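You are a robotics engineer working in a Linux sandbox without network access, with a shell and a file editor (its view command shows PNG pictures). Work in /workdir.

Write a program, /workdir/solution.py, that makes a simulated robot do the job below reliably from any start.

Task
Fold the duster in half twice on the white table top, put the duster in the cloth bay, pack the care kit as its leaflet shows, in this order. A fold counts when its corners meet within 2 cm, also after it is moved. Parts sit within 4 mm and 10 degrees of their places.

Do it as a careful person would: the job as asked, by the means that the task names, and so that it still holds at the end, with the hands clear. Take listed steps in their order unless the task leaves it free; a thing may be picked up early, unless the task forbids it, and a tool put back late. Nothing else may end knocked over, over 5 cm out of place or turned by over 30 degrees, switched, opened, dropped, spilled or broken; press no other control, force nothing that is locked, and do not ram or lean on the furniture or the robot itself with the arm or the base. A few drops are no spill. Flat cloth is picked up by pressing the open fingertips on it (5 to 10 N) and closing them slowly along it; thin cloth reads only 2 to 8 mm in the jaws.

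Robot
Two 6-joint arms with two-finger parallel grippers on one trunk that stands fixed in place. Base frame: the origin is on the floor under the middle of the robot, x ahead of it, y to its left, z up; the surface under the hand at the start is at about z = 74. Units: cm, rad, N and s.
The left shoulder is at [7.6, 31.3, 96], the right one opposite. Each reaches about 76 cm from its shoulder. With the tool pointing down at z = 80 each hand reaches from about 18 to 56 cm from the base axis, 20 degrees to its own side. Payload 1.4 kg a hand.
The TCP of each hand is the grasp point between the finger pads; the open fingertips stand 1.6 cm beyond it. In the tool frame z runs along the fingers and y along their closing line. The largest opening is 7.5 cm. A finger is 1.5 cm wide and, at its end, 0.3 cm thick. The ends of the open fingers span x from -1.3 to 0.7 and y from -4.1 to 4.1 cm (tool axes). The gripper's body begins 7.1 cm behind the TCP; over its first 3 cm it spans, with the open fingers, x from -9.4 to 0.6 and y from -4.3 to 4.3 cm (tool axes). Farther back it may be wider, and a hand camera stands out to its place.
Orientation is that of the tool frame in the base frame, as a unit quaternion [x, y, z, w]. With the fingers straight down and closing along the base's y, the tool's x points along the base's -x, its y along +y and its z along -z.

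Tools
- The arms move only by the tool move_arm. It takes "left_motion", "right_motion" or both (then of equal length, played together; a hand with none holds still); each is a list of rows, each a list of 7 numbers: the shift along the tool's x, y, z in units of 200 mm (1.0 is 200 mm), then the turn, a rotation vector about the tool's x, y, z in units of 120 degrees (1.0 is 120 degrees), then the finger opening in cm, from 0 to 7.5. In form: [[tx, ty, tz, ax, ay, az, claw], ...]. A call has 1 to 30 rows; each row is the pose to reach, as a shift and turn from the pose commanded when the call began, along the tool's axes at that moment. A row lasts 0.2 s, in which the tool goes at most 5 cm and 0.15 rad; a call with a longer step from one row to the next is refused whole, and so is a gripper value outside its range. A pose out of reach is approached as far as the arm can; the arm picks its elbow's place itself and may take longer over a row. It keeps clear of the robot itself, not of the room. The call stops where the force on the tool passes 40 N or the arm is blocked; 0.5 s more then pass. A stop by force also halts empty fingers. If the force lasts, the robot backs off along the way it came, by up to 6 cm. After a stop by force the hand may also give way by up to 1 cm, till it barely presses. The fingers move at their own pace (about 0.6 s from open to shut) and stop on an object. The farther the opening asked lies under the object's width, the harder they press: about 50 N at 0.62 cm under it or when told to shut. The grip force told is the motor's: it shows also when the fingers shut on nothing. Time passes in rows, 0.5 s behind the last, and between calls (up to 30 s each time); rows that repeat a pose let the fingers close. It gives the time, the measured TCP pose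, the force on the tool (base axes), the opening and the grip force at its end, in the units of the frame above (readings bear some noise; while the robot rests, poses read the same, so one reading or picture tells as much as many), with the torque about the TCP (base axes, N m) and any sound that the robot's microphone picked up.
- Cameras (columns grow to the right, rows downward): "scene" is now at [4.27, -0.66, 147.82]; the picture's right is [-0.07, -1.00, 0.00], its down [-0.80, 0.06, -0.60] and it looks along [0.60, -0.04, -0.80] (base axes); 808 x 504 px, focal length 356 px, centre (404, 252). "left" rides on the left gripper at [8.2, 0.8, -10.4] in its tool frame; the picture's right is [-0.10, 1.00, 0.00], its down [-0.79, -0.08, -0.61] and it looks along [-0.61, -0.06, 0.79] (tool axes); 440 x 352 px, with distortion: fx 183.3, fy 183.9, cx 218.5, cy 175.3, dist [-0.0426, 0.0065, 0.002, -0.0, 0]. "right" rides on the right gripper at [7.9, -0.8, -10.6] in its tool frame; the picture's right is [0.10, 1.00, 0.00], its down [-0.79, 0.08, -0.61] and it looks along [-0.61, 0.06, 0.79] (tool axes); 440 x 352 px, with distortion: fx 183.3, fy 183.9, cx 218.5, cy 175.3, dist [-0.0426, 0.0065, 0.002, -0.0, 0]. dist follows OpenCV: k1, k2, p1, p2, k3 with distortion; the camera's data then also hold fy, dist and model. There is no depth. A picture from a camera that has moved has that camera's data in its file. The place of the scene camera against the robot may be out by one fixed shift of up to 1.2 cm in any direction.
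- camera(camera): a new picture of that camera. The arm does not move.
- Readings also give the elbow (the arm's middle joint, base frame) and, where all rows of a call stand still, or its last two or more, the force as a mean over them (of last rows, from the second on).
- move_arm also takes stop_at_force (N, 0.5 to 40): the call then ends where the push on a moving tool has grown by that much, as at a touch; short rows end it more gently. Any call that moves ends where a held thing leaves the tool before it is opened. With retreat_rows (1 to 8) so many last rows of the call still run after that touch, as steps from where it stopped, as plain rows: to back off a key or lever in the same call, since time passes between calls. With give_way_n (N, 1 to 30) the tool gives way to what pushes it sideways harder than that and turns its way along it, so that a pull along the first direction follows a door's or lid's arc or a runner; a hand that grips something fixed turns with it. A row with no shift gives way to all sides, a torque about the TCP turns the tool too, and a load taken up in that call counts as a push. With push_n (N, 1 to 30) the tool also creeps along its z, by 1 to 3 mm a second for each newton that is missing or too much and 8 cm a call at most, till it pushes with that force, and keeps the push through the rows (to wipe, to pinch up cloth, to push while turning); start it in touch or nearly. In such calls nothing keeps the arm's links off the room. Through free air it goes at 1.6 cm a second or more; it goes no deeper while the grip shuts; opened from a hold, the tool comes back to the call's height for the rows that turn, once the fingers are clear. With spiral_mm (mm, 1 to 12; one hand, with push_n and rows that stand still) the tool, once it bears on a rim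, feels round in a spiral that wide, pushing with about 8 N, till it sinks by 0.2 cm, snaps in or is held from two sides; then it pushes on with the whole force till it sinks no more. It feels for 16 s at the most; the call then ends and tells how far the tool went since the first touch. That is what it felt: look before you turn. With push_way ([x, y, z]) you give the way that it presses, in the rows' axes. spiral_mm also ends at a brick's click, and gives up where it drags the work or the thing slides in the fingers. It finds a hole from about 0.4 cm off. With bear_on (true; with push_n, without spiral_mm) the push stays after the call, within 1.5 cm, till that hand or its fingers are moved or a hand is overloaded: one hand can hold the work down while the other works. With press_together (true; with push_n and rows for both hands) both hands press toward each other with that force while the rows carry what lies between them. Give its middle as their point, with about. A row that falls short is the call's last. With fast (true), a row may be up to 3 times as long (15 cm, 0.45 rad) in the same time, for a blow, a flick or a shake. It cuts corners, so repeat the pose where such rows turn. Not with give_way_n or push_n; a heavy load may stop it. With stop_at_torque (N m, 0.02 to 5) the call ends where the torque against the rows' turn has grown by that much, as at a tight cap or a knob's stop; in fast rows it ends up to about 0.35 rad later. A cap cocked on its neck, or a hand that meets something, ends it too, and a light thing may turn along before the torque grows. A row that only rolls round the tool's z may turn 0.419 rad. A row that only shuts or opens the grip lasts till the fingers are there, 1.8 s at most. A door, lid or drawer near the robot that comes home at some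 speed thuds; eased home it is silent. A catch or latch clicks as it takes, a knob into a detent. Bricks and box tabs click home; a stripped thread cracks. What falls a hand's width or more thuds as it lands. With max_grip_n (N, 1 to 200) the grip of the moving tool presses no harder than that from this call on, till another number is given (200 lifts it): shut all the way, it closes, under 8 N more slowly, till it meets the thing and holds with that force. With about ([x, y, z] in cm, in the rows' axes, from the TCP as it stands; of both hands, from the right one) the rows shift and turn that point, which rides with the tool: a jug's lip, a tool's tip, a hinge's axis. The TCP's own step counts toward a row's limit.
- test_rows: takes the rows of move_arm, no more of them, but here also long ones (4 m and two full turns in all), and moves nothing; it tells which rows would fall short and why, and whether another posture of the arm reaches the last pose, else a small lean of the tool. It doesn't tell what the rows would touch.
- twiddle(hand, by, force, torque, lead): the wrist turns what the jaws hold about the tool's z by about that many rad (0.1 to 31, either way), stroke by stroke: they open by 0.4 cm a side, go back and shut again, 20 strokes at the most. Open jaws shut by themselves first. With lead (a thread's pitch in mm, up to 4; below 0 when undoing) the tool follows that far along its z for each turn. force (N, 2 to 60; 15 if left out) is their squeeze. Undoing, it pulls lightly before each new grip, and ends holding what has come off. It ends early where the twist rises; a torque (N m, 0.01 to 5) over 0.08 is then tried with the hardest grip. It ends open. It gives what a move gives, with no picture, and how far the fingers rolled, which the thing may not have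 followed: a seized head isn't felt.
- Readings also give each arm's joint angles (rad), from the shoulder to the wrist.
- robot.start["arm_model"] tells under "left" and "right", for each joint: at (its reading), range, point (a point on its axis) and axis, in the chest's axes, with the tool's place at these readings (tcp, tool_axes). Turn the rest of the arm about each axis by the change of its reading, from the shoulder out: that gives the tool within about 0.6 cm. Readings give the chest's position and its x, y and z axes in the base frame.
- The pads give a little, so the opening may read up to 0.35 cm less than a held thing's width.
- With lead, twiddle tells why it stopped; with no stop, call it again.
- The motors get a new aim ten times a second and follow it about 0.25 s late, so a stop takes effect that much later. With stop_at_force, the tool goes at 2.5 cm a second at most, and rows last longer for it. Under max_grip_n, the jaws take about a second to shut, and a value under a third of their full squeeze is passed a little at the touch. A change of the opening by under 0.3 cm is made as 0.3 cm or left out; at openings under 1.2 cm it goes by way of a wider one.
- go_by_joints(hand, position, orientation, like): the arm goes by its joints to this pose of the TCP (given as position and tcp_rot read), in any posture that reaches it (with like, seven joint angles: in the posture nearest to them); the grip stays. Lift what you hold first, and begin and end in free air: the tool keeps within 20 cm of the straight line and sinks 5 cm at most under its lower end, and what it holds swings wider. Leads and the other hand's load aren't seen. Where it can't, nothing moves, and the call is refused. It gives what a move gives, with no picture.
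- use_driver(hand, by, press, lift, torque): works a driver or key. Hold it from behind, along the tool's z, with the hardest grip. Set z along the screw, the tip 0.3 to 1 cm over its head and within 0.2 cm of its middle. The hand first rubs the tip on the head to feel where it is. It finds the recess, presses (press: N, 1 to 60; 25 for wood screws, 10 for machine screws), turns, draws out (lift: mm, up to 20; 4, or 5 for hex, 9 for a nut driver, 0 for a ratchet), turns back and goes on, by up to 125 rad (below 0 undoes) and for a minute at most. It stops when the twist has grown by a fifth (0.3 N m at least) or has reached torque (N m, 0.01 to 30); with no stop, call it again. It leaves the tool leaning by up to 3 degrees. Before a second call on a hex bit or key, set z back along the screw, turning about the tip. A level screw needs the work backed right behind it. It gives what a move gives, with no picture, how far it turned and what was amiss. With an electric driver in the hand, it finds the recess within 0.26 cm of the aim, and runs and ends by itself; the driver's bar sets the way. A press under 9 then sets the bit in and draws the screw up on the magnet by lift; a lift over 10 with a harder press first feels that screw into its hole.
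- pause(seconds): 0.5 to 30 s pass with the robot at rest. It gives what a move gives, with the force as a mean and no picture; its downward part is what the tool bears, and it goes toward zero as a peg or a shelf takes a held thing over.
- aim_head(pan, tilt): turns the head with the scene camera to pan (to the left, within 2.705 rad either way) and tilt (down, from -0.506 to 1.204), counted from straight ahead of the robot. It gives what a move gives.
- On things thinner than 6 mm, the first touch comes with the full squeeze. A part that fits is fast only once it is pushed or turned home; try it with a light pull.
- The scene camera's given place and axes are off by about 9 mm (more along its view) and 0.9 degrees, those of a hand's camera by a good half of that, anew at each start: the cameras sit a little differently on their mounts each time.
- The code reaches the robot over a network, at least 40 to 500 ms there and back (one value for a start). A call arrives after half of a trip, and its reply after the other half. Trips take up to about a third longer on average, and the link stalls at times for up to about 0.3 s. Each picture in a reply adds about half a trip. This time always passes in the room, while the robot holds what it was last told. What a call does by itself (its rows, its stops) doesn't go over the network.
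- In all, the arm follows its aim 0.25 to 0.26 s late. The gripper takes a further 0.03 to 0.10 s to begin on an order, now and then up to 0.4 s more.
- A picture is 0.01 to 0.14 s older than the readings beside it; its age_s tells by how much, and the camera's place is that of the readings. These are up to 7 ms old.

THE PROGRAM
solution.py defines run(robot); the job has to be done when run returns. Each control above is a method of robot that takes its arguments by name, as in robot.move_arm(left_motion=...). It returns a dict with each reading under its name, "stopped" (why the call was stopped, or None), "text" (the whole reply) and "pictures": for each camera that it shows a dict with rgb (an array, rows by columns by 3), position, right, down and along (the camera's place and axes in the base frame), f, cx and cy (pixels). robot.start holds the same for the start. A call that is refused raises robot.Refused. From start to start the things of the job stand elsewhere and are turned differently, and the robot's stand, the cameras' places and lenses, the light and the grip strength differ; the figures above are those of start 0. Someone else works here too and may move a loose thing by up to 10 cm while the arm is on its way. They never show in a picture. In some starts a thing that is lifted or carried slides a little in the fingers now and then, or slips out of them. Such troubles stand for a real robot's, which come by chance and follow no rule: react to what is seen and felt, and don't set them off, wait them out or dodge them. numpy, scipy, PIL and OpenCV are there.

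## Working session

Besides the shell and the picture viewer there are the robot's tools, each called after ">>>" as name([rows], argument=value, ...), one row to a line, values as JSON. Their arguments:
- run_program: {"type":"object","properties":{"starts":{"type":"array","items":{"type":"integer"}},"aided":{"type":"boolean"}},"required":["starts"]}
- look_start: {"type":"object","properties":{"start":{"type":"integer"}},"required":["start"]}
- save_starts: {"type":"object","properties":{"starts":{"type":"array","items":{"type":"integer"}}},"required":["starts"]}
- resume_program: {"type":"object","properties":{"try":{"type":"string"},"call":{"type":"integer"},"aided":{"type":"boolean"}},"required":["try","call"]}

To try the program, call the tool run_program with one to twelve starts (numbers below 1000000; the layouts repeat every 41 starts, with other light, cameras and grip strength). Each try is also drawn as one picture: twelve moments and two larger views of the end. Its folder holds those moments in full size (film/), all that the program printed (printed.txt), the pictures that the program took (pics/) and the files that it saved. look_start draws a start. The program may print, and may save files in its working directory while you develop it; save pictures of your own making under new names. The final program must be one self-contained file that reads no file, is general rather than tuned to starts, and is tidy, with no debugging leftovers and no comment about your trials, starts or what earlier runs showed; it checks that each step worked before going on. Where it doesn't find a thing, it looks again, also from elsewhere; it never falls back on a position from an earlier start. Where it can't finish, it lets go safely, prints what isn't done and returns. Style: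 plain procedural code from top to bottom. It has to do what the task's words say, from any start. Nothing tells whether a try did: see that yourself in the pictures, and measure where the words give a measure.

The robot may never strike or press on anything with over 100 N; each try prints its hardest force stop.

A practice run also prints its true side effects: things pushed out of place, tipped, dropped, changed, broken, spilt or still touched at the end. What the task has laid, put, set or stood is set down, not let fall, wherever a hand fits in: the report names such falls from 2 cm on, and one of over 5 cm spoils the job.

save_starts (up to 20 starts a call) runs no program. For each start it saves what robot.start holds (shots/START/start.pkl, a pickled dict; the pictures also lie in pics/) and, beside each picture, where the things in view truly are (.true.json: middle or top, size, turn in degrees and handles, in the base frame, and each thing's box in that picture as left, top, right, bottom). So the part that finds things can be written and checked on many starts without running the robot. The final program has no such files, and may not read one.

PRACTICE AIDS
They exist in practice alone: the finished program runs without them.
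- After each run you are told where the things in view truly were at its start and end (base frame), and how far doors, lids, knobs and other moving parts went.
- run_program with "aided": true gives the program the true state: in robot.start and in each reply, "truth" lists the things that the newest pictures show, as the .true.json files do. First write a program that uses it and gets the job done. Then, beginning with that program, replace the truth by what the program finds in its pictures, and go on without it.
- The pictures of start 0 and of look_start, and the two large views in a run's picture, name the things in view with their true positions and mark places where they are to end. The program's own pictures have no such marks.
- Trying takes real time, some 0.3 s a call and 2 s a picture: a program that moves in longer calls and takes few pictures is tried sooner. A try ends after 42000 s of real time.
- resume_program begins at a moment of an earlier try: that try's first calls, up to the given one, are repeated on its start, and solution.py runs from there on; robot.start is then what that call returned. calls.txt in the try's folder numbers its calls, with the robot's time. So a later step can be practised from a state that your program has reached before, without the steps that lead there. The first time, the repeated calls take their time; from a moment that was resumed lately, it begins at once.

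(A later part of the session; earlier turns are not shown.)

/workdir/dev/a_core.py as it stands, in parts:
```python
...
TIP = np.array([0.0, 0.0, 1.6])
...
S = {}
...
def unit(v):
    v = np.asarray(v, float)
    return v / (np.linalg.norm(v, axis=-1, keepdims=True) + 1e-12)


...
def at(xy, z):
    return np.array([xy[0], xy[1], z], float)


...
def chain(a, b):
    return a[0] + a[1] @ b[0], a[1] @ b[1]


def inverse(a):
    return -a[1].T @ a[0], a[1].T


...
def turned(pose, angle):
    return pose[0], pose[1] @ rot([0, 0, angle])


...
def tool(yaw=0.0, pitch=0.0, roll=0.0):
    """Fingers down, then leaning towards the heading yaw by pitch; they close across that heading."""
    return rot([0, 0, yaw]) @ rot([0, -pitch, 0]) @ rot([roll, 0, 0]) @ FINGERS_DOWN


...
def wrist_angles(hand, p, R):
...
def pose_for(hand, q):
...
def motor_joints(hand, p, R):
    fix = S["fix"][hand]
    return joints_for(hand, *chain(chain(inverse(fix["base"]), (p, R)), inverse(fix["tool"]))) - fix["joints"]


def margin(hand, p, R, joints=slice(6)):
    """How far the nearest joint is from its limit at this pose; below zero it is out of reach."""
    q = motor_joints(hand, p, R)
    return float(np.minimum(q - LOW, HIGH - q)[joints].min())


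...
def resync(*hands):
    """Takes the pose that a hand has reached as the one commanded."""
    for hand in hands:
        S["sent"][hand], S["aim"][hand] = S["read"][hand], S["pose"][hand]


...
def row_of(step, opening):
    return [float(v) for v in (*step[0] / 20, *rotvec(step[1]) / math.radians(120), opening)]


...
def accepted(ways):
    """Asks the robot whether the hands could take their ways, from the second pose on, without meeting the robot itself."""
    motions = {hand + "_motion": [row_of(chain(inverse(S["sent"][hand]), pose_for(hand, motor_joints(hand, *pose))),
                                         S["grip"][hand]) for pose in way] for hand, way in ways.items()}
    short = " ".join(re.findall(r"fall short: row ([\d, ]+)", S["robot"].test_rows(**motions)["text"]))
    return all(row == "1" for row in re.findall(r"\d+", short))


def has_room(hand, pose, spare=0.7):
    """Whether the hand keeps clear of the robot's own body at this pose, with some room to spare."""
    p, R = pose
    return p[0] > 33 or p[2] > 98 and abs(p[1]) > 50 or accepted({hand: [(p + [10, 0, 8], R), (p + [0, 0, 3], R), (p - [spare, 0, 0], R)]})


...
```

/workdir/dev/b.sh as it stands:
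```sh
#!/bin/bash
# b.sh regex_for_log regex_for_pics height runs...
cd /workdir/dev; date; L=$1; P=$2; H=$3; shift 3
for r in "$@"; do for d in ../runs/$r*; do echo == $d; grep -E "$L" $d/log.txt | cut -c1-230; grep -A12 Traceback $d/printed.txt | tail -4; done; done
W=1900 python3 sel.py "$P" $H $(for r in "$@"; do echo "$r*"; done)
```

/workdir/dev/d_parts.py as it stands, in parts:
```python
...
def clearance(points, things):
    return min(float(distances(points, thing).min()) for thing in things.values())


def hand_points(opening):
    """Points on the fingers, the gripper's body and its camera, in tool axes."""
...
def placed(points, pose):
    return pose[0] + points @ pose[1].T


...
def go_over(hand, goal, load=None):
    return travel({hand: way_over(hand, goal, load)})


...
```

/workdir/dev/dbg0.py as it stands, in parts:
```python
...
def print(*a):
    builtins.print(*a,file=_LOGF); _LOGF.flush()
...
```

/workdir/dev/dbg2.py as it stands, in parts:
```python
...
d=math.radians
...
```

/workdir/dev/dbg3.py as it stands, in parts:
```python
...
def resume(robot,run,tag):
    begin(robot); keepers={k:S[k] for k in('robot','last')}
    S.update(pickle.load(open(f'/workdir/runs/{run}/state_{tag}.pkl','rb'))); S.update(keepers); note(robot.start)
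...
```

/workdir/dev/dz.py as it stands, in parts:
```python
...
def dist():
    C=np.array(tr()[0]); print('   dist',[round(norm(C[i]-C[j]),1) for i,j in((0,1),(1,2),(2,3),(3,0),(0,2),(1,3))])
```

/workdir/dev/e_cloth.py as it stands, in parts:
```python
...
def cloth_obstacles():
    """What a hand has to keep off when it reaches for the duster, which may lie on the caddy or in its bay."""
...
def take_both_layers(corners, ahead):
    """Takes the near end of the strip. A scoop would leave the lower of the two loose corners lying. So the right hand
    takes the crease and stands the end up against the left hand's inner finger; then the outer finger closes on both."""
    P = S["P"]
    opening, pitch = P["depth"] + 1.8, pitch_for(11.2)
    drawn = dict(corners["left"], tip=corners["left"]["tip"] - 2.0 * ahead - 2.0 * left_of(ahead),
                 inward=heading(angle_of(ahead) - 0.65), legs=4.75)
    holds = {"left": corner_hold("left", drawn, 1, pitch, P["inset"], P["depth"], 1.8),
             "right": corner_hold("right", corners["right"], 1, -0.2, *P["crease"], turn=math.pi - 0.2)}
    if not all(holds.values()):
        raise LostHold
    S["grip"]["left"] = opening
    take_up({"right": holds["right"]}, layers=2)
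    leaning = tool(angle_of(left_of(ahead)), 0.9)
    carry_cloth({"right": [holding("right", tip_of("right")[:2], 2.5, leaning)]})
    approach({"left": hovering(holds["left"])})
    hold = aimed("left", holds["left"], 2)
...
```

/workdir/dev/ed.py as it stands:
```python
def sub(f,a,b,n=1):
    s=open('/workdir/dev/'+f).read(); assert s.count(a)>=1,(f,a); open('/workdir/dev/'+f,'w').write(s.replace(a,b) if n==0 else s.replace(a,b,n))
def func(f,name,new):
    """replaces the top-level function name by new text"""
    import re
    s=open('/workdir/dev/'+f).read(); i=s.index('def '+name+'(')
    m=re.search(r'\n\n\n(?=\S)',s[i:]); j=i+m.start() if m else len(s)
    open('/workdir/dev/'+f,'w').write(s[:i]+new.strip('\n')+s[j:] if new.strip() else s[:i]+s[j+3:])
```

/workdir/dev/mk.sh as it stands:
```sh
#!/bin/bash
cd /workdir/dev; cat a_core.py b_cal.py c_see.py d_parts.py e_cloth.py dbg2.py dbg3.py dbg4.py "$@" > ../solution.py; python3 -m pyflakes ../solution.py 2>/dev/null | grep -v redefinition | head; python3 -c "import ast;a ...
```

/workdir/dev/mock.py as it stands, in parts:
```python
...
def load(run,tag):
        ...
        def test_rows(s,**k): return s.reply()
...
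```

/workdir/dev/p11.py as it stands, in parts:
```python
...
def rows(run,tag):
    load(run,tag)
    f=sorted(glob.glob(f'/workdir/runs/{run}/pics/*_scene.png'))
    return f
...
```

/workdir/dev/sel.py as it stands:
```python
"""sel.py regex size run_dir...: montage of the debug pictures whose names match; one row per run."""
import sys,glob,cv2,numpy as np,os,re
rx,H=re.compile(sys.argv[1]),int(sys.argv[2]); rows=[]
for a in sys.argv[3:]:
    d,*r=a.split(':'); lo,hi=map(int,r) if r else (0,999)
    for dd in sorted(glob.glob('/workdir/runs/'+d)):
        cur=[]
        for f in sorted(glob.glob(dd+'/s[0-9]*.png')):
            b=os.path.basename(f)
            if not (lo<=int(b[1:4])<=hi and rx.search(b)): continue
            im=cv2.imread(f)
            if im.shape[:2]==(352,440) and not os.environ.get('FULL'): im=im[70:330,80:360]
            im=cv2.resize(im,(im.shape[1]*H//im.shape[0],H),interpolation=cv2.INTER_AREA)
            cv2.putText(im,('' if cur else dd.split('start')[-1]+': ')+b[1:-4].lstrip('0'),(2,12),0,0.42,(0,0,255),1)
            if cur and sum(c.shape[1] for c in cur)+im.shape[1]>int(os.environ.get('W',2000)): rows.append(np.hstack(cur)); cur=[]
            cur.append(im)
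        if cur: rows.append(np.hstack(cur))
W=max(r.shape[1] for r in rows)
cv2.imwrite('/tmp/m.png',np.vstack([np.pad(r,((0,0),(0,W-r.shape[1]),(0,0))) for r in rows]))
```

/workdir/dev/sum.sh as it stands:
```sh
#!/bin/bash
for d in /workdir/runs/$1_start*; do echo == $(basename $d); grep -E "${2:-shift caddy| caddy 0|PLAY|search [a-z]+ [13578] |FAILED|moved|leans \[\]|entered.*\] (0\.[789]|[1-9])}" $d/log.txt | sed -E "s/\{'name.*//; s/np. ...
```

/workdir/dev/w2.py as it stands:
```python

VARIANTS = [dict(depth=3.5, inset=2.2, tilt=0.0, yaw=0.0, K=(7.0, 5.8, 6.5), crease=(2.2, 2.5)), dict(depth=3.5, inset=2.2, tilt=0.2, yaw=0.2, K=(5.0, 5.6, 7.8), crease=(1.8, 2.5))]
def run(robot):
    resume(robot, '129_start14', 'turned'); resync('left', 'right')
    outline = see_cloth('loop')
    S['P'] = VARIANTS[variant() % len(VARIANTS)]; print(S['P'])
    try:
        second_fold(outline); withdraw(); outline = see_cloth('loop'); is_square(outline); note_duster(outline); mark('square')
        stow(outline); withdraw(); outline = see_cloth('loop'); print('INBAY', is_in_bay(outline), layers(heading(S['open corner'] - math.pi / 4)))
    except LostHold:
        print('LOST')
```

>>> resume_program(try="129_start14", call=285, aided=true)

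```text
start 14: the program ran to its end; ended at 436 s after 13 calls; force stops 0; side effects: none; picture: runs/145_start14/film.png
truly, at the start (base frame, cm): duster middle [35.6, 2.2, 76.0], its own corners [[30.9, 1.5, 74.1], [37.1, -7.0, 74.1], [29.6, -0.6, 76.0], [33.2, 14.6, 74.1]], 22% lying open; white table top top [51.0, -2.0, 74.0], turned -90.0 degrees; cloth bay top [44.5, -34.5, 74.4], turned -90.0 degrees; worktop oil bottle middle [31.4, 37.7, 79.6], turned 133.0 degrees; green beeswax tin middle [48.7, 27.4, 76.3], turned -168.0 degrees; touch up pot middle [45.0, 39.6, 76.9], turned 2.0 degrees; cork block middle [34.3, 27.7, 77.7], turned 118.0 degrees; brown filler stick middle [22.6, 14.2, 77.0], turned 57.0 degrees; white filler stick middle [23.5, 41.7, 77.0], turned 75.0 degrees; black filler stick middle [34.0, 18.7, 77.0], turned 141.0 degrees; yellow filler stick middle [56.1, 31.6, 77.0], turned -2.0 degrees; care kit caddy middle [38.1, -34.5, 75.7], turned -90.0 degrees
truly, at the end (base frame, cm): duster middle [41.3, -1.1, 74.2], its own corners [[56.2, 2.5, 74.4], [56.6, 2.6, 74.3], [28.6, 8.6, 74.5], [29.6, 8.3, 74.6]], 51% lying open; white table top top [51.0, -2.0, 74.0], turned -90.0 degrees; cloth bay top [44.5, -34.5, 74.4], turned -90.0 degrees; worktop oil bottle middle [31.4, 37.7, 79.6], turned 133.0 degrees; green beeswax tin middle [53.8, 44.8, 76.3], turned -147.0 degrees; touch up pot middle [45.0, 39.6, 76.9], turned 2.0 degrees; cork block middle [42.3, 49.0, 77.7], turned 118.0 degrees; brown filler stick middle [32.4, 47.2, 77.0], turned 122.0 degrees; white filler stick middle [23.5, 41.7, 77.0], turned 75.0 degrees; black filler stick middle [38.5, 30.8, 77.0], turned -178.0 degrees; yellow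 filler stick middle [56.1, 31.6, 77.0], turned -2.0 degrees; care kit caddy middle [38.1, -34.5, 75.7], turned -90.0 degrees; folded shorts middle [36.0, 78.8, 76.4], turned -89.0 degrees; folded shorts middle [35.4, 77.9, 74.8], turned -91.0 degrees
```

```bash
cd /workdir/dev; ./b.sh 'depth|pinch|TENT|far |DOWN|RELEASED|PATTED|GOT|WALL|INBAY|LOST|is_square|PLAY' 'tentRraised|tentraised|tentshut|tentup|tentRup|down|released|patfree|loop|got|wall|right_corner' 170 144 145
```

```text
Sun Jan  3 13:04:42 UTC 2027
== ../runs/144_start14
 434.4 {'depth': 3.5, 'inset': 2.2, 'tilt': 0.0, 'yaw': 0.0, 'K': (7.0, 5.8, 6.5), 'crease': (2.2, 2.5)}
 434.4 LOST
== ../runs/145_start14
 434.4 {'depth': 3.5, 'inset': 2.2, 'tilt': 0.2, 'yaw': 0.2, 'K': (5.0, 5.6, 7.8), 'crease': (1.8, 2.5)}
 434.4 LOST
```

View /tmp/m.png

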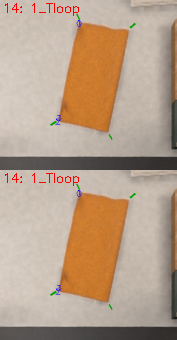

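```bash
cd /workdir/dev; cat mock.py; tail -12 ../runs/144*/calls.txt | cut -c1-300; cat > /tmp/t.py <<'EOF'
from mock import *
M=load('129_start14','turned'); S=M.S
import math
things=M.cloth_obstacles()
for x in (28,31,34):
  print('x',x)
  for yaw in (130,140,150,160,170):
    row=[]
    for lean in (-0.4,-0.2,0,0.2,0.4):
        R=M.tool(math.radians(yaw),lean); p=M.at([x,-5],74.1)-R@M.TIP
        pts=M.placed(M.hand_points(5.5),(p,R))
        row.append('%5.2f %4.1f %4.1f'%(min(M.margin('right',p+[0,0,u],R) for u in (0,5)),M.clearance(pts+[0,0,.3],things),pts[:,0].min()))
    print(yaw,' | '.join(row))
EOF
PYTHONPATH=. python3 /tmp/t.py; sed -n 1,110p d_parts.py
```

```text
"""Ideal arms without cloth, to run code paths offline. usage: from mock import *; M=load(run,tag)"""
import os,pickle,glob,importlib.util,numpy as np,math,sys
from scipy.spatial.transform import Rotation
def load(run,tag):
    os.makedirs('/tmp/mock',exist_ok=True); os.chdir('/tmp/mock')
    spec=importlib.util.spec_from_file_location('sol','/workdir/solution.py'); M=importlib.util.module_from_spec(spec); spec.loader.exec_module(M)
    import builtins; M.print=builtins.print
    S=M.S; S.update(pickle.load(open(f'/workdir/runs/{run}/state_{tag}.pkl','rb')))
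    class Robot:
        class Refused(Exception): pass
        def __init__(s): s.pose=dict(S['sent']); s.gap={h:7.5 for h in M.SIDE}; s.t=0; s.low=9
        def reply(s,text=''):
            r={'time':s.t,'stopped':None,'text':text}
            for h,(p,R) in s.pose.items():
                r.update({h+'_position':p,h+'_tcp_rot':Rotation.from_matrix(R).as_quat(),h+'_finger_gap':max(s.gap[h],0.2),h+'_ft_force':[0,0,7.],h+'_wrist_torque':[0,0,0.],h+'_gripper_force':0})
            return r
        def move_arm(s,**k):
            for h in M.SIDE:
                rows=k.get(h+'_motion')
                if not rows: continue
                assert len(rows)<=30
                p0=s.pose[h]; last=p0
                for i,r in enumerate(rows):
                    p=M.chain(p0,(np.array(r[:3])*20,M.rot(np.array(r[3:6])*math.radians(120))))
                    assert M.norm(p[0]-last[0])<=(15 if k.get('fast') else 5) and M.norm(M.rotvec(last[1].T@p[1]))<=0.15,(h,i,M.norm(p[0]-last[0]),M.norm(M.rotvec(last[1].T@p[1])))
                    q=M.joints_for(h,*p); m=np.minimum(q-M.LOW,M.HIGH-q)
                    if m.min()<0: print('LIMIT',h,p[0].round(1),m.round(2),[f.name for f in __import__('traceback').extract_stack()][-6:-2])
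                    last=p
                s.pose[h]=last; s.gap[h]=rows[-1][6]; n=len(rows)
            s.t+=0.2*n+0.8
            return s.reply()
        def test_rows(s,**k): return s.reply()
        def pause(s,seconds): return s.reply()
    S['robot']=Robot(); M.note(S['robot'].reply())
    V={h:pickle.load(open(glob.glob(f'/workdir/runs/081_start19/v*_one{h}.pkl')[0],'rb'))['view'] for h in M.SIDE}
    def picture(name):
        if name=='scene': return dict(V['left'],name='scene')
        return dict(V[name],pose=M.chain(S['pose'][name],S['fix'][name]['mount']),tool=S['pose'][name],gap=M.gap(name))
    M.picture=picture
    M.corner_in=lambda view,corner,reach,z=0:dict(corner,blunt=False)
    return M
def outline_of(M,middle,angle,length,width):
    c=np.array([[1,1],[-1,1],[-1,-1],[1,-1],[1,1]])*[length/2,width/2]@M.rot([0,0,angle])[:2,:2].T+middle
    return np.vstack([np.linspace(a,b,round(M.norm(b-a)/0.25),endpoint=False) for a,b in zip(c,c[1:])])
287 434.8 s test_rows
288 434.9 s test_rows
289 434.9 s test_rows
290 435.0 s test_rows
291 435.1 s test_rows
292 435.2 s test_rows
293 435.3 s test_rows
294 435.4 s test_rows
295 435.5 s test_rows
296 435.5 s test_rows
297 435.6 s test_rows
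298 435.7 s test_rows


# ---------------------------------------------------------------- what stands where

SEEN = 0.3


def find_table(view):
    """The middle of the table top: its outline is tried round about the caddy and the duster."""
    spots = grid(S["caddy"][0][:2] + [0, 18], S["caddy"][0][:2] + [26, 46], 0.5)
    return best_pose(TABLE, [view], spots, TABLE_Z, [np.eye(3)])[1][0][:2]


def block(low, high):
    """An obstacle (pose, half sizes, is round) that is square to the base frame."""
    low, high = np.array(low, float), np.array(high, float)
    return ((low + high) / 2, np.eye(3)), (high - low) / 2, False


def obstacles(without=()):
    """Everything that a hand has to keep off, by name."""
    x, y = S["table"]
    things = {name: (pose, PARTS[name]["size"] / 2, PARTS[name]["round"]) for name, pose in S["parts"].items()}
    things["caddy"] = (raised(S["caddy"], 1.55), np.append(CADDY_HALF, 1.55), False)
    things["bay"] = (chain(S["caddy"], (np.array([BAY_X, 0, 2.0]), np.eye(3))), np.array([11.0, 11.0, 2.0]), False)
    things["plate"] = block((-20, -PLATE[1], 78), PLATE - [0.5, 0, 0.5])
    things["leaflet"] = block((x + 8, y - 54, 70), (x + 34, y + 1, 101))
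    things["next table"] = block((0, y + 61, 70), (x + 40, y + 120, 78))
    if S["duster"] is not None:
        things["duster"] = S["duster"]
    return {name: thing for name, thing in things.items() if name not in without}


def distances(points, thing):
    (p, R), half, is_round = thing
    q = (points - p) @ R
    over = np.abs(q) - half
    if is_round:
        over = np.stack([np.hypot(q[..., 0], q[..., 1]) - half[0], over[..., 2]], -1)
    return np.linalg.norm(np.maximum(over, 0), axis=-1) + np.minimum(over.max(-1), 0)


def clearance(points, things):
    return min(float(distances(points, thing).min()) for thing in things.values())


def hand_points(opening):
    """Points on the fingers, the gripper's body and its camera, in tool axes."""
    body = [[-4.4 + 5 * math.cos(a), 5 * math.sin(a), z] for a in np.arange(10) * math.pi / 5
            for z in (-7.1, -10.0, -14.0, -18.0)]
    rail = [[x, y, -7.1] for x in (0.6, -2.0, -4.5, -7.0) for y in np.linspace(-7, 7, 7)]
    camera = [[8.6 + x, y, -11.4 + z] for x in (-1.7, 1.7) for y in (-2.2, 0, 2.2) for z in (-1.7, 1.7)]
    return np.vstack([finger_points(opening, 1), finger_points(opening, -1), body, rail, camera, [[4.0, 0, -11.0]]])


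def placed(points, pose):
    return pose[0] + points @ pose[1].T


def table_spots(step, border):
    x, y = S["table"]
    return grid((max(x - 34 + border, 17), y - 59 + border), (x + 34 - border, y + 59 - border), step)


def is_upright(pose):
    return pose[1][2, 2] > 0.95


def search_part(name, views, near=None, stands=False):
    """Looks for the part in these pictures wherever nothing else is known to be. Gives its support and pose."""
    spots = table_spots(0.5, 1.5)
    if near is not None:
        spots = spots[np.linalg.norm(spots - near[:2], axis=1) < 6]
    places = np.column_stack([spots, np.full(len(spots), TABLE_Z + 1)])
    things = obstacles((name, "duster", "plate", "caddy", "bay"))
    free = np.min([distances(places, thing) - 2 * (key == "leaflet") for key, thing in things.items()], 0) > 0.3
    x, y, _ = ((places - S["caddy"][0]) @ S["caddy"][1]).T
    on_caddy = (np.abs(x) < CADDY_HALF[0]) & (np.abs(y) < CADDY_HALF[1])
    levels = [(TABLE_Z, ~on_caddy)]
    if not stands:
        levels += [(TABLE_Z + FOAM_Z, on_caddy & (x < BAY_X - BAY_HALF)), (TABLE_Z + 0.9, on_caddy & (x > BAY_X - BAY_HALF))]
    found = [(0.0, None)]
    for level, there in levels:
        for fallen in (False,) if stands else (False, True):
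            if (free & there).any():
                score, pose = find_part(name, views, spots[free & there], level, fallen)
                found.append((score - 0.04 * fallen - 0.1 * (level > TABLE_Z), pose))
    print("search", name, len(views), *["%.2f %s" % (a, b[0].round(1)) for a, b in found if b and a > 0.2], S["truth"].get(TN[name], {}).get("centre"))  # DEV
    return max(found, key=lambda pair: pair[0])


def overviews(spot, hand=None):
    """Two pictures of the spot by a hand's camera, from well above everything and from either side."""
    hand, views = hand or ("left" if spot[1] > -5 else "right"), []
    park(other_hand(hand))
    for side in (-0.4, 0.4):
        reach = np.clip(norm(spot[:2] - BASE[hand][:2]) - 4, 24, 42)
        p = at(BASE[hand][:2] + reach * heading(bearing(hand, spot) - side / 2), 93.0)
        p[0] = max(p[0], 27.0)
        here = S["aim"][hand]
        travel({hand: [with_room(hand, raised(here, max(0.0, 93 - here[0][2]))),
                       (p, tool(bearing(hand, spot) + side, 0.1 if reach > 30 else -0.1))]})
        views.append(look(hand))
    return views


def locate(name):
    """Finds a part that is not where it was thought to be: from the head, then from close by with a hand's camera."""
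    last = S["parts"].pop(name, None)
    park("left", "right")Traceback (most recent call last):
  File "/tmp/t.py", line 2, in <module>
    M=load('129_start14','turned'); S=M.S
  File "/workdir/dev/mock.py", line 6, in load
    spec=importlib.util.spec_from_file_location('sol','/workdir/solution.py'); M=importlib.util.module_from_spec(spec); spec.loader.exec_module(M)
                                                                                                                        ~~~~~~~~~~~~~~~~~~~~~~~^^^
  File "<frozen importlib._bootstrap_external>", line 1023, in exec_module
  File "<frozen importlib._bootstrap>", line 488, in _call_with_frames_removed
  File "/workdir/solution.py", line 5, in <module>
    import cv2
ModuleNotFoundError: No module named 'cv2'
```

```bash
cd /workdir/dev; PYTHONPATH=.:$PYTHONPATH python3 /tmp/t.py
```

```text
x 28
130  0.61  0.5 15.8 |  0.70  1.3 17.1 |  0.71  2.3 18.1 |  0.61  3.5 19.3 |  0.50  4.9 20.7
140  0.72 -0.0 14.3 |  0.64  1.1 16.8 |  0.54  2.3 18.1 |  0.43  3.8 19.6 |  0.31  5.4 21.2
150  0.57 -0.4 13.2 |  0.47  1.3 16.0 |  0.36  2.6 18.4 |  0.25  4.3 20.1 |  0.12  6.1 21.9
160  0.39 -0.4 12.5 |  0.29  1.3 15.6 |  0.18  3.2 19.0 |  0.07  5.0 20.8 | -0.05  6.9 22.7
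170  0.19 -0.8 12.0 |  0.10  0.9 15.1 |  0.00  2.9 18.7 | -0.11  4.8 20.6 | -0.23  7.0 22.8
x 31
130  0.61  3.5 18.8 |  0.68  4.3 20.1 |  0.64  5.3 21.1 |  0.54  6.5 22.3 |  0.44  6.6 23.7
140  0.67  2.7 17.3 |  0.57  4.1 19.8 |  0.47  5.3 21.1 |  0.36  6.8 22.6 |  0.25  7.9 24.2
150  0.49  1.7 16.2 |  0.39  4.3 19.0 |  0.29  5.6 21.4 |  0.19  7.3 23.1 |  0.07  9.1 24.9
160  0.29  1.2 15.5 |  0.21  4.3 18.6 |  0.11  6.2 22.0 |  0.01  8.0 23.8 | -0.11  9.9 25.7
170  0.09  0.7 15.0 |  0.02  3.9 18.1 | -0.07  5.9 21.7 | -0.17  7.8 23.6 | -0.28 10.0 25.8
x 34
130  0.59  6.5 21.8 |  0.65  7.3 23.1 |  0.58  8.3 24.1 |  0.49  9.1 25.3 |  0.38  6.6 26.7
140  0.59  5.7 20.3 |  0.50  7.1 22.8 |  0.41  8.3 24.1 |  0.31  9.8 25.6 |  0.20  7.9 27.2
150  0.41  4.7 19.2 |  0.32  7.3 22.0 |  0.23  8.6 24.4 |  0.13 10.3 26.1 |  0.01  9.5 27.9
160  0.21  4.2 18.5 |  0.13  7.0 21.6 |  0.05  9.2 25.0 | -0.05 11.0 26.8 | -0.16  9.9 28.7
170  0.01  3.7 18.0 | -0.06  6.5 21.1 | -0.14  8.9 24.7 | -0.23 10.8 26.6 | -0.33  9.6 28.8
```

```bash
cd /workdir/dev; cat > w3.py <<'EOF'

def run(robot):
    resume(robot, '129_start14', 'turned'); resync('left', 'right')
    for y in (-9, -2):
      for yaw in (135, 145, 155, 165):
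        row = []
        for lean in (-0.25, -0.1, 0.05, 0.2):
            R = tool(d(yaw), lean)
            row.append(next((x for x in np.arange(24, 36, 1.0) if accepted({'right': [(at([x + 6, y], 82) - R @ TIP, R), (at([x, y], 77) - R @ TIP, R), (at([x, y], 74.1) - R @ TIP, R)]})), None))
        print(y, yaw, row)
EOF
./mk.sh w3.py
```

```text
(no output)
```

>>> resume_program(try="129_start14", call=285, aided=true)

```text
start 14: the program ran to its end; ended at 467 s after 384 calls; force stops 0; side effects: none; picture: runs/146_start14/film.png
truly, at the start (base frame, cm): duster middle [35.6, 2.2, 76.0], its own corners [[30.9, 1.5, 74.1], [37.1, -7.0, 74.1], [29.6, -0.6, 76.0], [33.2, 14.6, 74.1]], 22% lying open; white table top top [51.0, -2.0, 74.0], turned -90.0 degrees; cloth bay top [44.5, -34.5, 74.4], turned -90.0 degrees; worktop oil bottle middle [31.4, 37.7, 79.6], turned 133.0 degrees; green beeswax tin middle [48.7, 27.4, 76.3], turned -168.0 degrees; touch up pot middle [45.0, 39.6, 76.9], turned 2.0 degrees; cork block middle [34.3, 27.7, 77.7], turned 118.0 degrees; brown filler stick middle [22.6, 14.2, 77.0], turned 57.0 degrees; white filler stick middle [23.5, 41.7, 77.0], turned 75.0 degrees; black filler stick middle [34.0, 18.7, 77.0], turned 141.0 degrees; yellow filler stick middle [56.1, 31.6, 77.0], turned -2.0 degrees; care kit caddy middle [38.1, -34.5, 75.7], turned -90.0 degrees
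truly, at the end (base frame, cm): duster middle [41.3, -1.1, 74.2], its own corners [[56.2, 2.5, 74.4], [56.6, 2.6, 74.3], [28.6, 8.6, 74.5], [29.6, 8.3, 74.6]], 51% lying open; white table top top [51.0, -2.0, 74.0], turned -90.0 degrees; cloth bay top [44.5, -34.5, 74.4], turned -90.0 degrees; worktop oil bottle middle [31.4, 37.7, 79.6], turned 133.0 degrees; green beeswax tin middle [53.8, 44.8, 76.3], turned -147.0 degrees; touch up pot middle [45.0, 39.6, 76.9], turned 2.0 degrees; cork block middle [42.3, 49.0, 77.7], turned 118.0 degrees; brown filler stick middle [32.4, 47.2, 77.0], turned 122.0 degrees; white filler stick middle [23.5, 41.7, 77.0], turned 75.0 degrees; black filler stick middle [38.5, 30.8, 77.0], turned -178.0 degrees; yellow filler stick middle [56.1, 31.6, 77.0], turned -2.0 degrees; care kit caddy middle [38.1, -34.5, 75.7], turned -90.0 degrees; folded shorts middle [36.0, 78.8, 76.4], turned -89.0 degrees; folded shorts middle [35.4, 77.9, 74.8], turned -91.0 degrees
```

```bash
cd /workdir/runs; cat 146*/log.txt
```

```text
 434.4 -9 135 [None, None, None, None]
 434.4 -9 145 [None, None, None, None]
 434.4 -9 155 [None, None, None, None]
 434.4 -9 165 [None, None, None, None]
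 434.4 -2 135 [None, None, None, None]
 434.4 -2 145 [None, None, None, None]
 434.4 -2 155 [None, None, None, None]
 434.4 -2 165 [None, None, None, None]
```

```bash
cd /workdir/dev; cat > /tmp/e.py <<'EOF'
from ed import *
sub('a_core.py','''    return p[0] > 33 or p[2] > 98 and abs(p[1]) > 50 or accepted({hand: [(p + [10, 0, 8], R), (p + [0, 0, 3], R), (p - [spare, 0, 0], R)]})''',
'''    if p[0] > 33 or p[2] > 98 and abs(p[1]) > 50:
        return True
    half_rolled = turned((p + [10, 0, 8], R), -0.6 * wrist_angles(hand, p, R)[2])
    return accepted({hand: [half_rolled, (p + [6, 0, 6], R), (p + [0, 0, 3], R), (p - [spare, 0, 0], R)]})''')
sub('w3.py',"[(at([x + 6, y], 82) - R @ TIP, R),","[(at([x + 6, y], 86), tool(1.0)), (at([x + 6, y], 82) - R @ TIP, R),")
EOF
PYTHONPATH=. python3 /tmp/e.py; ./mk.sh w3.py
```

```text
(no output)
```

>>> resume_program(try="129_start14", call=285, aided=true)

```text
start 14: the program ran to its end; ended at 467 s after 384 calls; force stops 0; side effects: none; picture: runs/147_start14/film.png
truly, at the start (base frame, cm): duster middle [35.6, 2.2, 76.0], its own corners [[30.9, 1.5, 74.1], [37.1, -7.0, 74.1], [29.6, -0.6, 76.0], [33.2, 14.6, 74.1]], 22% lying open; white table top top [51.0, -2.0, 74.0], turned -90.0 degrees; cloth bay top [44.5, -34.5, 74.4], turned -90.0 degrees; worktop oil bottle middle [31.4, 37.7, 79.6], turned 133.0 degrees; green beeswax tin middle [48.7, 27.4, 76.3], turned -168.0 degrees; touch up pot middle [45.0, 39.6, 76.9], turned 2.0 degrees; cork block middle [34.3, 27.7, 77.7], turned 118.0 degrees; brown filler stick middle [22.6, 14.2, 77.0], turned 57.0 degrees; white filler stick middle [23.5, 41.7, 77.0], turned 75.0 degrees; black filler stick middle [34.0, 18.7, 77.0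], turned 141.0 degrees; yellow filler stick middle [56.1, 31.6, 77.0], turned -2.0 degrees; care kit caddy middle [38.1, -34.5, 75.7], turned -90.0 degrees
truly, at the end (base frame, cm): duster middle [41.3, -1.1, 74.2], its own corners [[56.2, 2.5, 74.4], [56.6, 2.6, 74.3], [28.6, 8.6, 74.5], [29.6, 8.3, 74.6]], 51% lying open; white table top top [51.0, -2.0, 74.0], turned -90.0 degrees; cloth bay top [44.5, -34.5, 74.4], turned -90.0 degrees; worktop oil bottle middle [31.4, 37.7, 79.6], turned 133.0 degrees; green beeswax tin middle [53.8, 44.8, 76.3], turned -147.0 degrees; touch up pot middle [45.0, 39.6, 76.9], turned 2.0 degrees; cork block middle [42.3, 49.0, 77.7], turned 118.0 degrees; brown filler stick middle [32.4, 47.2, 77.0], turned 122.0 degrees; white filler stick middle [23.5, 41.7, 77.0], turned 75.0 degrees; black filler stick middle [38.5, 30.8, 77.0], turned -178.0 degrees; yellow filler stick middle [56.1, 31.6, 77.0], turned -2.0 degrees; care kit caddy middle [38.1, -34.5, 75.7], turned -90.0 degrees; folded shorts middle [36.0, 78.8, 76.4], turned -89.0 degrees; folded shorts middle [35.4, 77.9, 74.8], turned -91.0 degrees
```

```bash
cd /workdir/runs; cat 147*/log.txt | sed 's/np.float64//g'
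```

```text
 434.4 -9 135 [None, None, None, None]
 434.4 -9 145 [None, None, None, None]
 434.4 -9 155 [None, None, None, None]
 434.4 -9 165 [None, None, None, None]
 434.4 -2 135 [None, None, None, None]
 434.4 -2 145 [None, None, None, None]
 434.4 -2 155 [None, None, None, None]
 434.4 -2 165 [None, None, None, None]
```

```bash
cd /workdir/dev; cat > w3.py <<'EOF'

def ask(way, hand='right'):
    return S["robot"].test_rows(**{hand + "_motion": [row_of(chain(inverse(S["sent"][hand]), pose_for(hand, motor_joints(hand, *pose))), S["grip"][hand]) for pose in way]})["text"]
def run(robot):
    resume(robot, '129_start14', 'turned'); resync('left', 'right')
    for yaw in (120, 145):
        R = tool(d(yaw), 0.0); x, y = 33, -5
        print(ask([(at([x + 6, y], 86), tool(1.0)), (at([x + 6, y], 82) - R @ TIP, R), (at([x, y], 77) - R @ TIP, R), (at([x, y], 74.1) - R @ TIP, R)]))
    go_over('right', (np.array([36, -5, 86.]), tool(d(130), 0)))
    for y in (-9, -2):
      for yaw in (135, 145, 155, 165):
        row = []
        for lean in (-0.25, -0.1, 0.05, 0.2):
            R = tool(d(yaw), lean)
            t = ask([(at([33, y], 82) - R @ TIP, R)] + [(at([x, y], 74.1) - R @ TIP, R) for x in range(34, 21, -1)])
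            row.append([36 - int(k) for k in re.findall(r"\d+", " ".join(re.findall(r"fall short: row ([\d, ]+)", t)))])
        print(y, yaw, row, t[:300])
EOF
./mk.sh w3.py
```

```text
(no output)
```

>>> resume_program(try="129_start14", call=285, aided=true)

```text
start 14: the program ran to its end; ended at 445 s after 36 calls; force stops 0; side effects: none; picture: runs/148_start14/film.png
truly, at the start (base frame, cm): duster middle [35.6, 2.2, 76.0], its own corners [[30.9, 1.5, 74.1], [37.1, -7.0, 74.1], [29.6, -0.6, 76.0], [33.2, 14.6, 74.1]], 22% lying open; white table top top [51.0, -2.0, 74.0], turned -90.0 degrees; cloth bay top [44.5, -34.5, 74.4], turned -90.0 degrees; worktop oil bottle middle [31.4, 37.7, 79.6], turned 133.0 degrees; green beeswax tin middle [48.7, 27.4, 76.3], turned -168.0 degrees; touch up pot middle [45.0, 39.6, 76.9], turned 2.0 degrees; cork block middle [34.3, 27.7, 77.7], turned 118.0 degrees; brown filler stick middle [22.6, 14.2, 77.0], turned 57.0 degrees; white filler stick middle [23.5, 41.7, 77.0], turned 75.0 degrees; black filler stick middle [34.0, 18.7, 77.0], turned 141.0 degrees; yellow filler stick middle [56.1, 31.6, 77.0], turned -2.0 degrees; care kit caddy middle [38.1, -34.5, 75.7], turned -90.0 degrees
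truly, at the end (base frame, cm): duster middle [41.3, -1.1, 74.2], its own corners [[56.2, 2.5, 74.4], [56.6, 2.6, 74.3], [28.6, 8.6, 74.5], [29.6, 8.3, 74.6]], 51% lying open; white table top top [51.0, -2.0, 74.0], turned -90.0 degrees; cloth bay top [44.5, -34.5, 74.4], turned -90.0 degrees; worktop oil bottle middle [31.4, 37.7, 79.6], turned 133.0 degrees; green beeswax tin middle [53.8, 44.8, 76.3], turned -147.0 degrees; touch up pot middle [45.0, 39.6, 76.9], turned 2.0 degrees; cork block middle [42.3, 49.0, 77.7], turned 118.0 degrees; brown filler stick middle [32.4, 47.2, 77.0], turned 122.0 degrees; white filler stick middle [23.5, 41.7, 77.0], turned 75.0 degrees; black filler stick middle [38.5, 30.8, 77.0], turned -178.0 degrees; yellow filler stick middle [56.1, 31.6, 77.0], turned -2.0 degrees; care kit caddy middle [38.1, -34.5, 75.7], turned -90.0 degrees; folded shorts middle [36.0, 78.8, 76.4], turned -89.0 degrees; folded shorts middle [35.4, 77.9, 74.8], turned -91.0 degrees; care kit leaflet middle [71.8, -32.3, 87.3], turned -86.0 degrees
```

```bash
cd /workdir/runs; cat 148*/log.txt | sed 's/np.float64//g' | cut -c1-600
```

```text
 434.4 every row is in reach
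 434.4 right hand would fall short: row 2, 3, 4 (row 2: joint 6 at its end (1 is at the shoulder); short by 1.2 cm and 2.182 rad; another posture of the arm reaches the last pose)
 442.4 -9 135 [[25, 24, 23, 22], [24, 23, 22], [23, 22], [22]] right hand would fall short: row 14 (row 14: the arm would meet the robot's body; short by 1.1 cm and 0.0 rad; no clear posture reaches the last pose from here; it does with the tool turned by [-0.192, 0.175, 0.035] rad about the base axes)
 442.4 -9 145 [[26, 25, 24, 23, 22], [25, 24, 23, 22], [24, 23, 22], [23, 22]] right hand would fall short: row 13, 14 (row 13: the arm would meet the robot's body; short by 0.3 cm and 0.0 rad; no clear posture reaches the last pose from here; it does with the tool turned by [-0.052, 0.262, 0.017] rad about the base axes)
 442.4 -9 155 [[26, 25, 24, 23, 22], [25, 24, 23, 22], [24, 23, 22], [35, 34, 33, 22]] right hand would fall short: row 1, 2, 3, 14 (row 1: joint 6 at its end (1 is at the shoulder); short by 0.3 cm and 0.035 rad; no clear posture reaches the last pose from here; it does with the tool turned by [-0.105, 0.244, 0.017] rad about the base axes)
 442.4 -9 165 [[34, 26, 25, 24, 23, 22], [35, 34, 33, 32, 25, 24, 23, 22], [35, 34, 33, 32, 31, 30, 29, 28, 24, 23, 22], [35, 34, 33, 32, 31, 30, 29, 28, 27, 26, 25, 24, 22]] right hand would fall short: row 1, 2, 3, 4, 5, 6, 7, 8, 9, 10, 11, 12, 14 (row 1: joint 6 at its end (1 is at the shoulder); short by 1.6 cm and 0.175 rad; no clear posture reaches the last pose from here)
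 442.4 -2 135 [[25, 24, 23, 22], [24, 23, 22], [23, 22], [22]] right hand would fall short: row 14 (row 14: the arm would meet the robot's body; short by 1.0 cm and 0.0 rad; no clear posture reaches the last pose from here; it does with the tool turned by [-0.192, 0.175, 0.035] rad about the base axes)
 442.4 -2 145 [[25, 24, 23, 22], [25, 24, 23, 22], [24, 23, 22], [22]] right hand would fall short: row 14 (row 14: the arm would meet the robot's body; short by 1.2 cm and 0.0 rad; no clear posture reaches the last pose from here; it does with the tool turned by [-0.209, 0.14, 0.035] rad about the base axes)
 442.4 -2 155 [[26, 25, 24, 23, 22], [25, 24, 23, 22], [24, 23, 22], [22]] right hand would fall short: row 14 (row 14: the arm would meet the robot's body; short by 1.1 cm and 0.0 rad; no clear posture reaches the last pose from here; it does with the tool turned by [-0.105, 0.244, 0.017] rad about the base axes)
 442.4 -2 165 [[26, 25, 24, 23, 22], [25, 24, 23, 22], [34, 24, 23, 22], [35, 34, 33, 32, 31, 22]] right hand would fall short: row 1, 2, 3, 4, 5, 14 (row 1: joint 6 at its end (1 is at the shoulder); short by 0.4 cm and 0.07 rad; no clear posture reaches the last pose from here; it does with the tool turned by [-0.14, 0.227, 0.017] rad about the base axes)
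```

```bash
cd /workdir/dev; cat > /tmp/e.py <<'EOF'
from ed import *
sub('a_core.py','''    short = " ".join(re''','''    for rows in motions.values():
        for before, row in zip(rows, rows[1:]):
            if math.dist(before[3:6], row[3:6]) > 1.5:
                row[3:6] = (row[3:6] - 3 * unit(row[3:6])).tolist()
    short = " ".join(re''')
sub('e_cloth.py','1, -0.2, *P["crease"], turn=math.pi - 0.2)','1, -0.1, *P["crease"], turn=math.pi - 0.25)')
EOF
PYTHONPATH=. python3 /tmp/e.py; ./mk.sh w2.py; rm -rf /tmp/variant; mkdir -p /tmp/variant
```

```text
(no output)
```

>>> resume_program(try="129_start14", call=285, aided=true)

```text
start 14: the program ran to its end; ended at 596 s after 103 calls; force stops 0; side effects: none; picture: runs/149_start14/film.png
truly, at the start (base frame, cm): duster middle [35.6, 2.2, 76.0], its own corners [[30.9, 1.5, 74.1], [37.1, -7.0, 74.1], [29.6, -0.6, 76.0], [33.2, 14.6, 74.1]], 22% lying open; white table top top [51.0, -2.0, 74.0], turned -90.0 degrees; cloth bay top [44.5, -34.5, 74.4], turned -90.0 degrees; worktop oil bottle middle [31.4, 37.7, 79.6], turned 133.0 degrees; green beeswax tin middle [48.7, 27.4, 76.3], turned -168.0 degrees; touch up pot middle [45.0, 39.6, 76.9], turned 2.0 degrees; cork block middle [34.3, 27.7, 77.7], turned 118.0 degrees; brown filler stick middle [22.6, 14.2, 77.0], turned 57.0 degrees; white filler stick middle [23.5, 41.7, 77.0], turned 75.0 degrees; black filler stick middle [34.0, 18.7, 77.0], turned 141.0 degrees; yellow filler stick middle [56.1, 31.6, 77.0], turned -2.0 degrees; care kit caddy middle [38.1, -34.5, 75.7], turned -90.0 degrees
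truly, at the end (base frame, cm): duster middle [44.6, -32.4, 74.9], its own corners [[40.4, -24.6, 75.1], [40.0, -24.0, 76.0], [36.9, -25.3, 74.5], [42.1, -24.0, 76.1]], 28% lying open; white table top top [51.0, -2.0, 74.0], turned -90.0 degrees; cloth bay top [44.5, -34.5, 74.4], turned -90.0 degrees; worktop oil bottle middle [31.4, 37.7, 79.6], turned 133.0 degrees; green beeswax tin middle [53.8, 44.8, 76.3], turned -147.0 degrees; touch up pot middle [45.0, 39.6, 76.9], turned 2.0 degrees; cork block middle [42.3, 49.0, 77.7], turned 118.0 degrees; brown filler stick middle [32.4, 47.2, 77.0], turned 122.0 degrees; white filler stick middle [23.5, 41.7, 77.0], turned 75.0 degrees; black filler stick middle [38.5, 30.8, 77.0], turned -178.0 degrees; yellow filler stick middle [56.1, 31.6, 77.0], turned -2.0 degrees; care kit caddy middle [38.1, -34.5, 75.7], turned -90.0 degrees; folded shorts middle [36.0, 78.8, 76.4], turned -89.0 degrees; folded shorts middle [35.4, 77.9, 74.8], turned -91.0 degrees
```

>>> resume_program(try="129_start14", call=285, aided=true)

```text
start 14: the program ran to its end; ended at 484 s after 34 calls; force stops 0; side effects: ck cloth is still touched; picture: runs/150_start14/film.png
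truly, at the start (base frame, cm): duster middle [35.6, 2.2, 76.0], its own corners [[30.9, 1.5, 74.1], [37.1, -7.0, 74.1], [29.6, -0.6, 76.0], [33.2, 14.6, 74.1]], 22% lying open; white table top top [51.0, -2.0, 74.0], turned -90.0 degrees; cloth bay top [44.5, -34.5, 74.4], turned -90.0 degrees; worktop oil bottle middle [31.4, 37.7, 79.6], turned 133.0 degrees; green beeswax tin middle [48.7, 27.4, 76.3], turned -168.0 degrees; touch up pot middle [45.0, 39.6, 76.9], turned 2.0 degrees; cork block middle [34.3, 27.7, 77.7], turned 118.0 degrees; brown filler stick middle [22.6, 14.2, 77.0], turned 57.0 degrees; white filler stick middle [23.5, 41.7, 77.0], turned 75.0 degrees; black filler stick middle [34.0, 18.7, 77.0], turned 141.0 degrees; yellow filler stick middle [56.1, 31.6, 77.0], turned -2.0 degrees; care kit caddy middle [38.1, -34.5, 75.7], turned -90.0 degrees
truly, at the end (base frame, cm): duster middle [39.1, -2.2, 74.7], its own corners [[53.8, 1.9, 74.3], [54.2, 2.0, 74.2], [26.6, 7.3, 77.0], [26.8, 3.9, 77.3]], 47% lying open; white table top top [51.0, -2.0, 74.0], turned -90.0 degrees; cloth bay top [44.5, -34.5, 74.4], turned -90.0 degrees; worktop oil bottle middle [31.4, 37.7, 79.6], turned 133.0 degrees; green beeswax tin middle [53.8, 44.8, 76.3], turned -147.0 degrees; touch up pot middle [45.0, 39.6, 76.9], turned 2.0 degrees; cork block middle [42.3, 49.0, 77.7], turned 118.0 degrees; brown filler stick middle [32.4, 47.2, 77.0], turned 122.0 degrees; white filler stick middle [23.5, 41.7, 77.0], turned 75.0 degrees; black filler stick middle [38.5, 30.8, 77.0], turned -178.0 degrees; yellow filler stick middle [56.1, 31.6, 77.0], turned -2.0 degrees; care kit caddy middle [38.1, -34.5, 75.7], turned -90.0 degrees
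```

```bash
cd /workdir/dev; ./b.sh 'depth|pinch|TENT|far |DOWN|RELEASED|PATTED|GOT|WALL|INBAY|LOST|is_square|PLAY' 'tentRraised|tentraised|tentshut|tentup|tentRup|down|released|patfree|loop|got|wall|right_corner' 170 149 150
```

```text
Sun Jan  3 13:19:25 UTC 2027
== ../runs/149_start14
 434.4 {'depth': 3.5, 'inset': 2.2, 'tilt': 0.0, 'yaw': 0.0, 'K': (7.0, 5.8, 6.5), 'crease': (2.2, 2.5)}
 458.8    pinch right [28.06 -4.79] open 3.7 down [ 0.03 -0.15 -0.26] got [ 0.6   0.92 -0.15] gap 0.0 (3, [0.1, 10.7, -2.1])
 478.2    pinch right [27.87 -4.43] open 4.5 down [ 0.04 -0.01 -0.23] got [ 0.72  0.62 -0.18] gap 0.22 (3, [-0.6, 10.1, -2.1])
 491.7 TENT crease top/bottom [[-0.8, -0.0, 0.3], [-0.5, -3.3, 0.7]] tipz 0.53 K [2.7 9.2 2.4] F 1.1 5.29 0.22 far [55.4  2.4 74.1]
 494.4 TENT raised top/bottom [[1.1, -0.1, 3.9], [-0.1, -3.4, 1.2]] tipz 0.54 K [9.5 5.5 6.4] F 0.2 5.29 0.22 far [55.4  2.4 74.1]
 498.8 TENT shut top/bottom [[0.1, -0.1, 4.2], [-0.2, -3.5, 1.5]] tipz 0.69 K [6.8 5.4 6.4] F 0.3 0.18 0.22 far [54.5  3.  74.2]
 500.7 TENT up top/bottom [[-0.1, 0.5, 10.2], [0.3, -3.5, 7.7]] tipz 6.74 K [ 0.2 10.7  7.5] F -0.2 0.18 0.22 far [53.1  2.7 74.2]
 511.9 far (-1.1 -0.3 0.1) (-7.9 0.5 9.5) (-8.1 4.7 7.1) max 12.4
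 516.9 DOWN left tip-far [-2.88 -0.72] [[2.4, 0.1, -1.1], [3.5, 0.5, -1.2], [1.0, 3.3, 1.0], [1.9, -1.1, 2.9]]
 516.9 DOWN right tip-far [-3.26  3.  ] []
 520.4 RELEASED (-1.0 -0.5 0.1) (0.5 -2.2 0.0) (-2.0 2.4 0.4) max 5.2
 544.1 PATTED (-1.0 -0.5 0.1) (0.6 -2.1 0.4) (-2.1 2.8 0.3) max 5.6
 549.4 is_square 15.365408897399902 16.945362091064453 0.8660298370228406
 576.0    pinch right [28.   -7.07] open 6.2 down [-0.12  0.1  -0.28] got [ 1.01  1.26 -0.24] gap 0.26 (0, [12.3, 9.0, -1.6])
 576.0 GOT (-1.1 -0.6 0.1) (0.3 -2.2 0.4) (-2.5 2.5 0.2) max 5.5
 584.9 WALL (-1.0 -0.2 1.0) (-0.0 -1.9 0.9) (-1.9 2.9 1.3) max 5.1
 596.1 INBAY True (-0.6 -0.5 -0.9) (0.2 -2.1 0.1) (-1.6 3.0 -1.5) max 5.6
== ../runs/150_start14
 434.4 {'depth': 3.5, 'inset': 2.2, 'tilt': 0.2, 'yaw': 0.2, 'K': (5.0, 5.6, 7.8), 'crease': (1.8, 2.5)}
 458.7    PLAY stopped in row 3 (right hand): the held thing left the tool; the commanded pose is now the measured one []
 458.7    pinch right [27.67 -4.7 ] open 3.7 down [ 0.09 -0.1  -0.21] got [ 0.56  0.86 -0.16] gap 0.0 (3, [1.4, 11.8, -1.9])
 472.6    pinch right [27.57 -4.36] open 4.5 down [ 0.07 -0.05 -0.23] got [ 0.74  0.87 -0.17] gap 0.22 (3, [-0.8, 9.9, -1.8])
 483.7 LOST
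```

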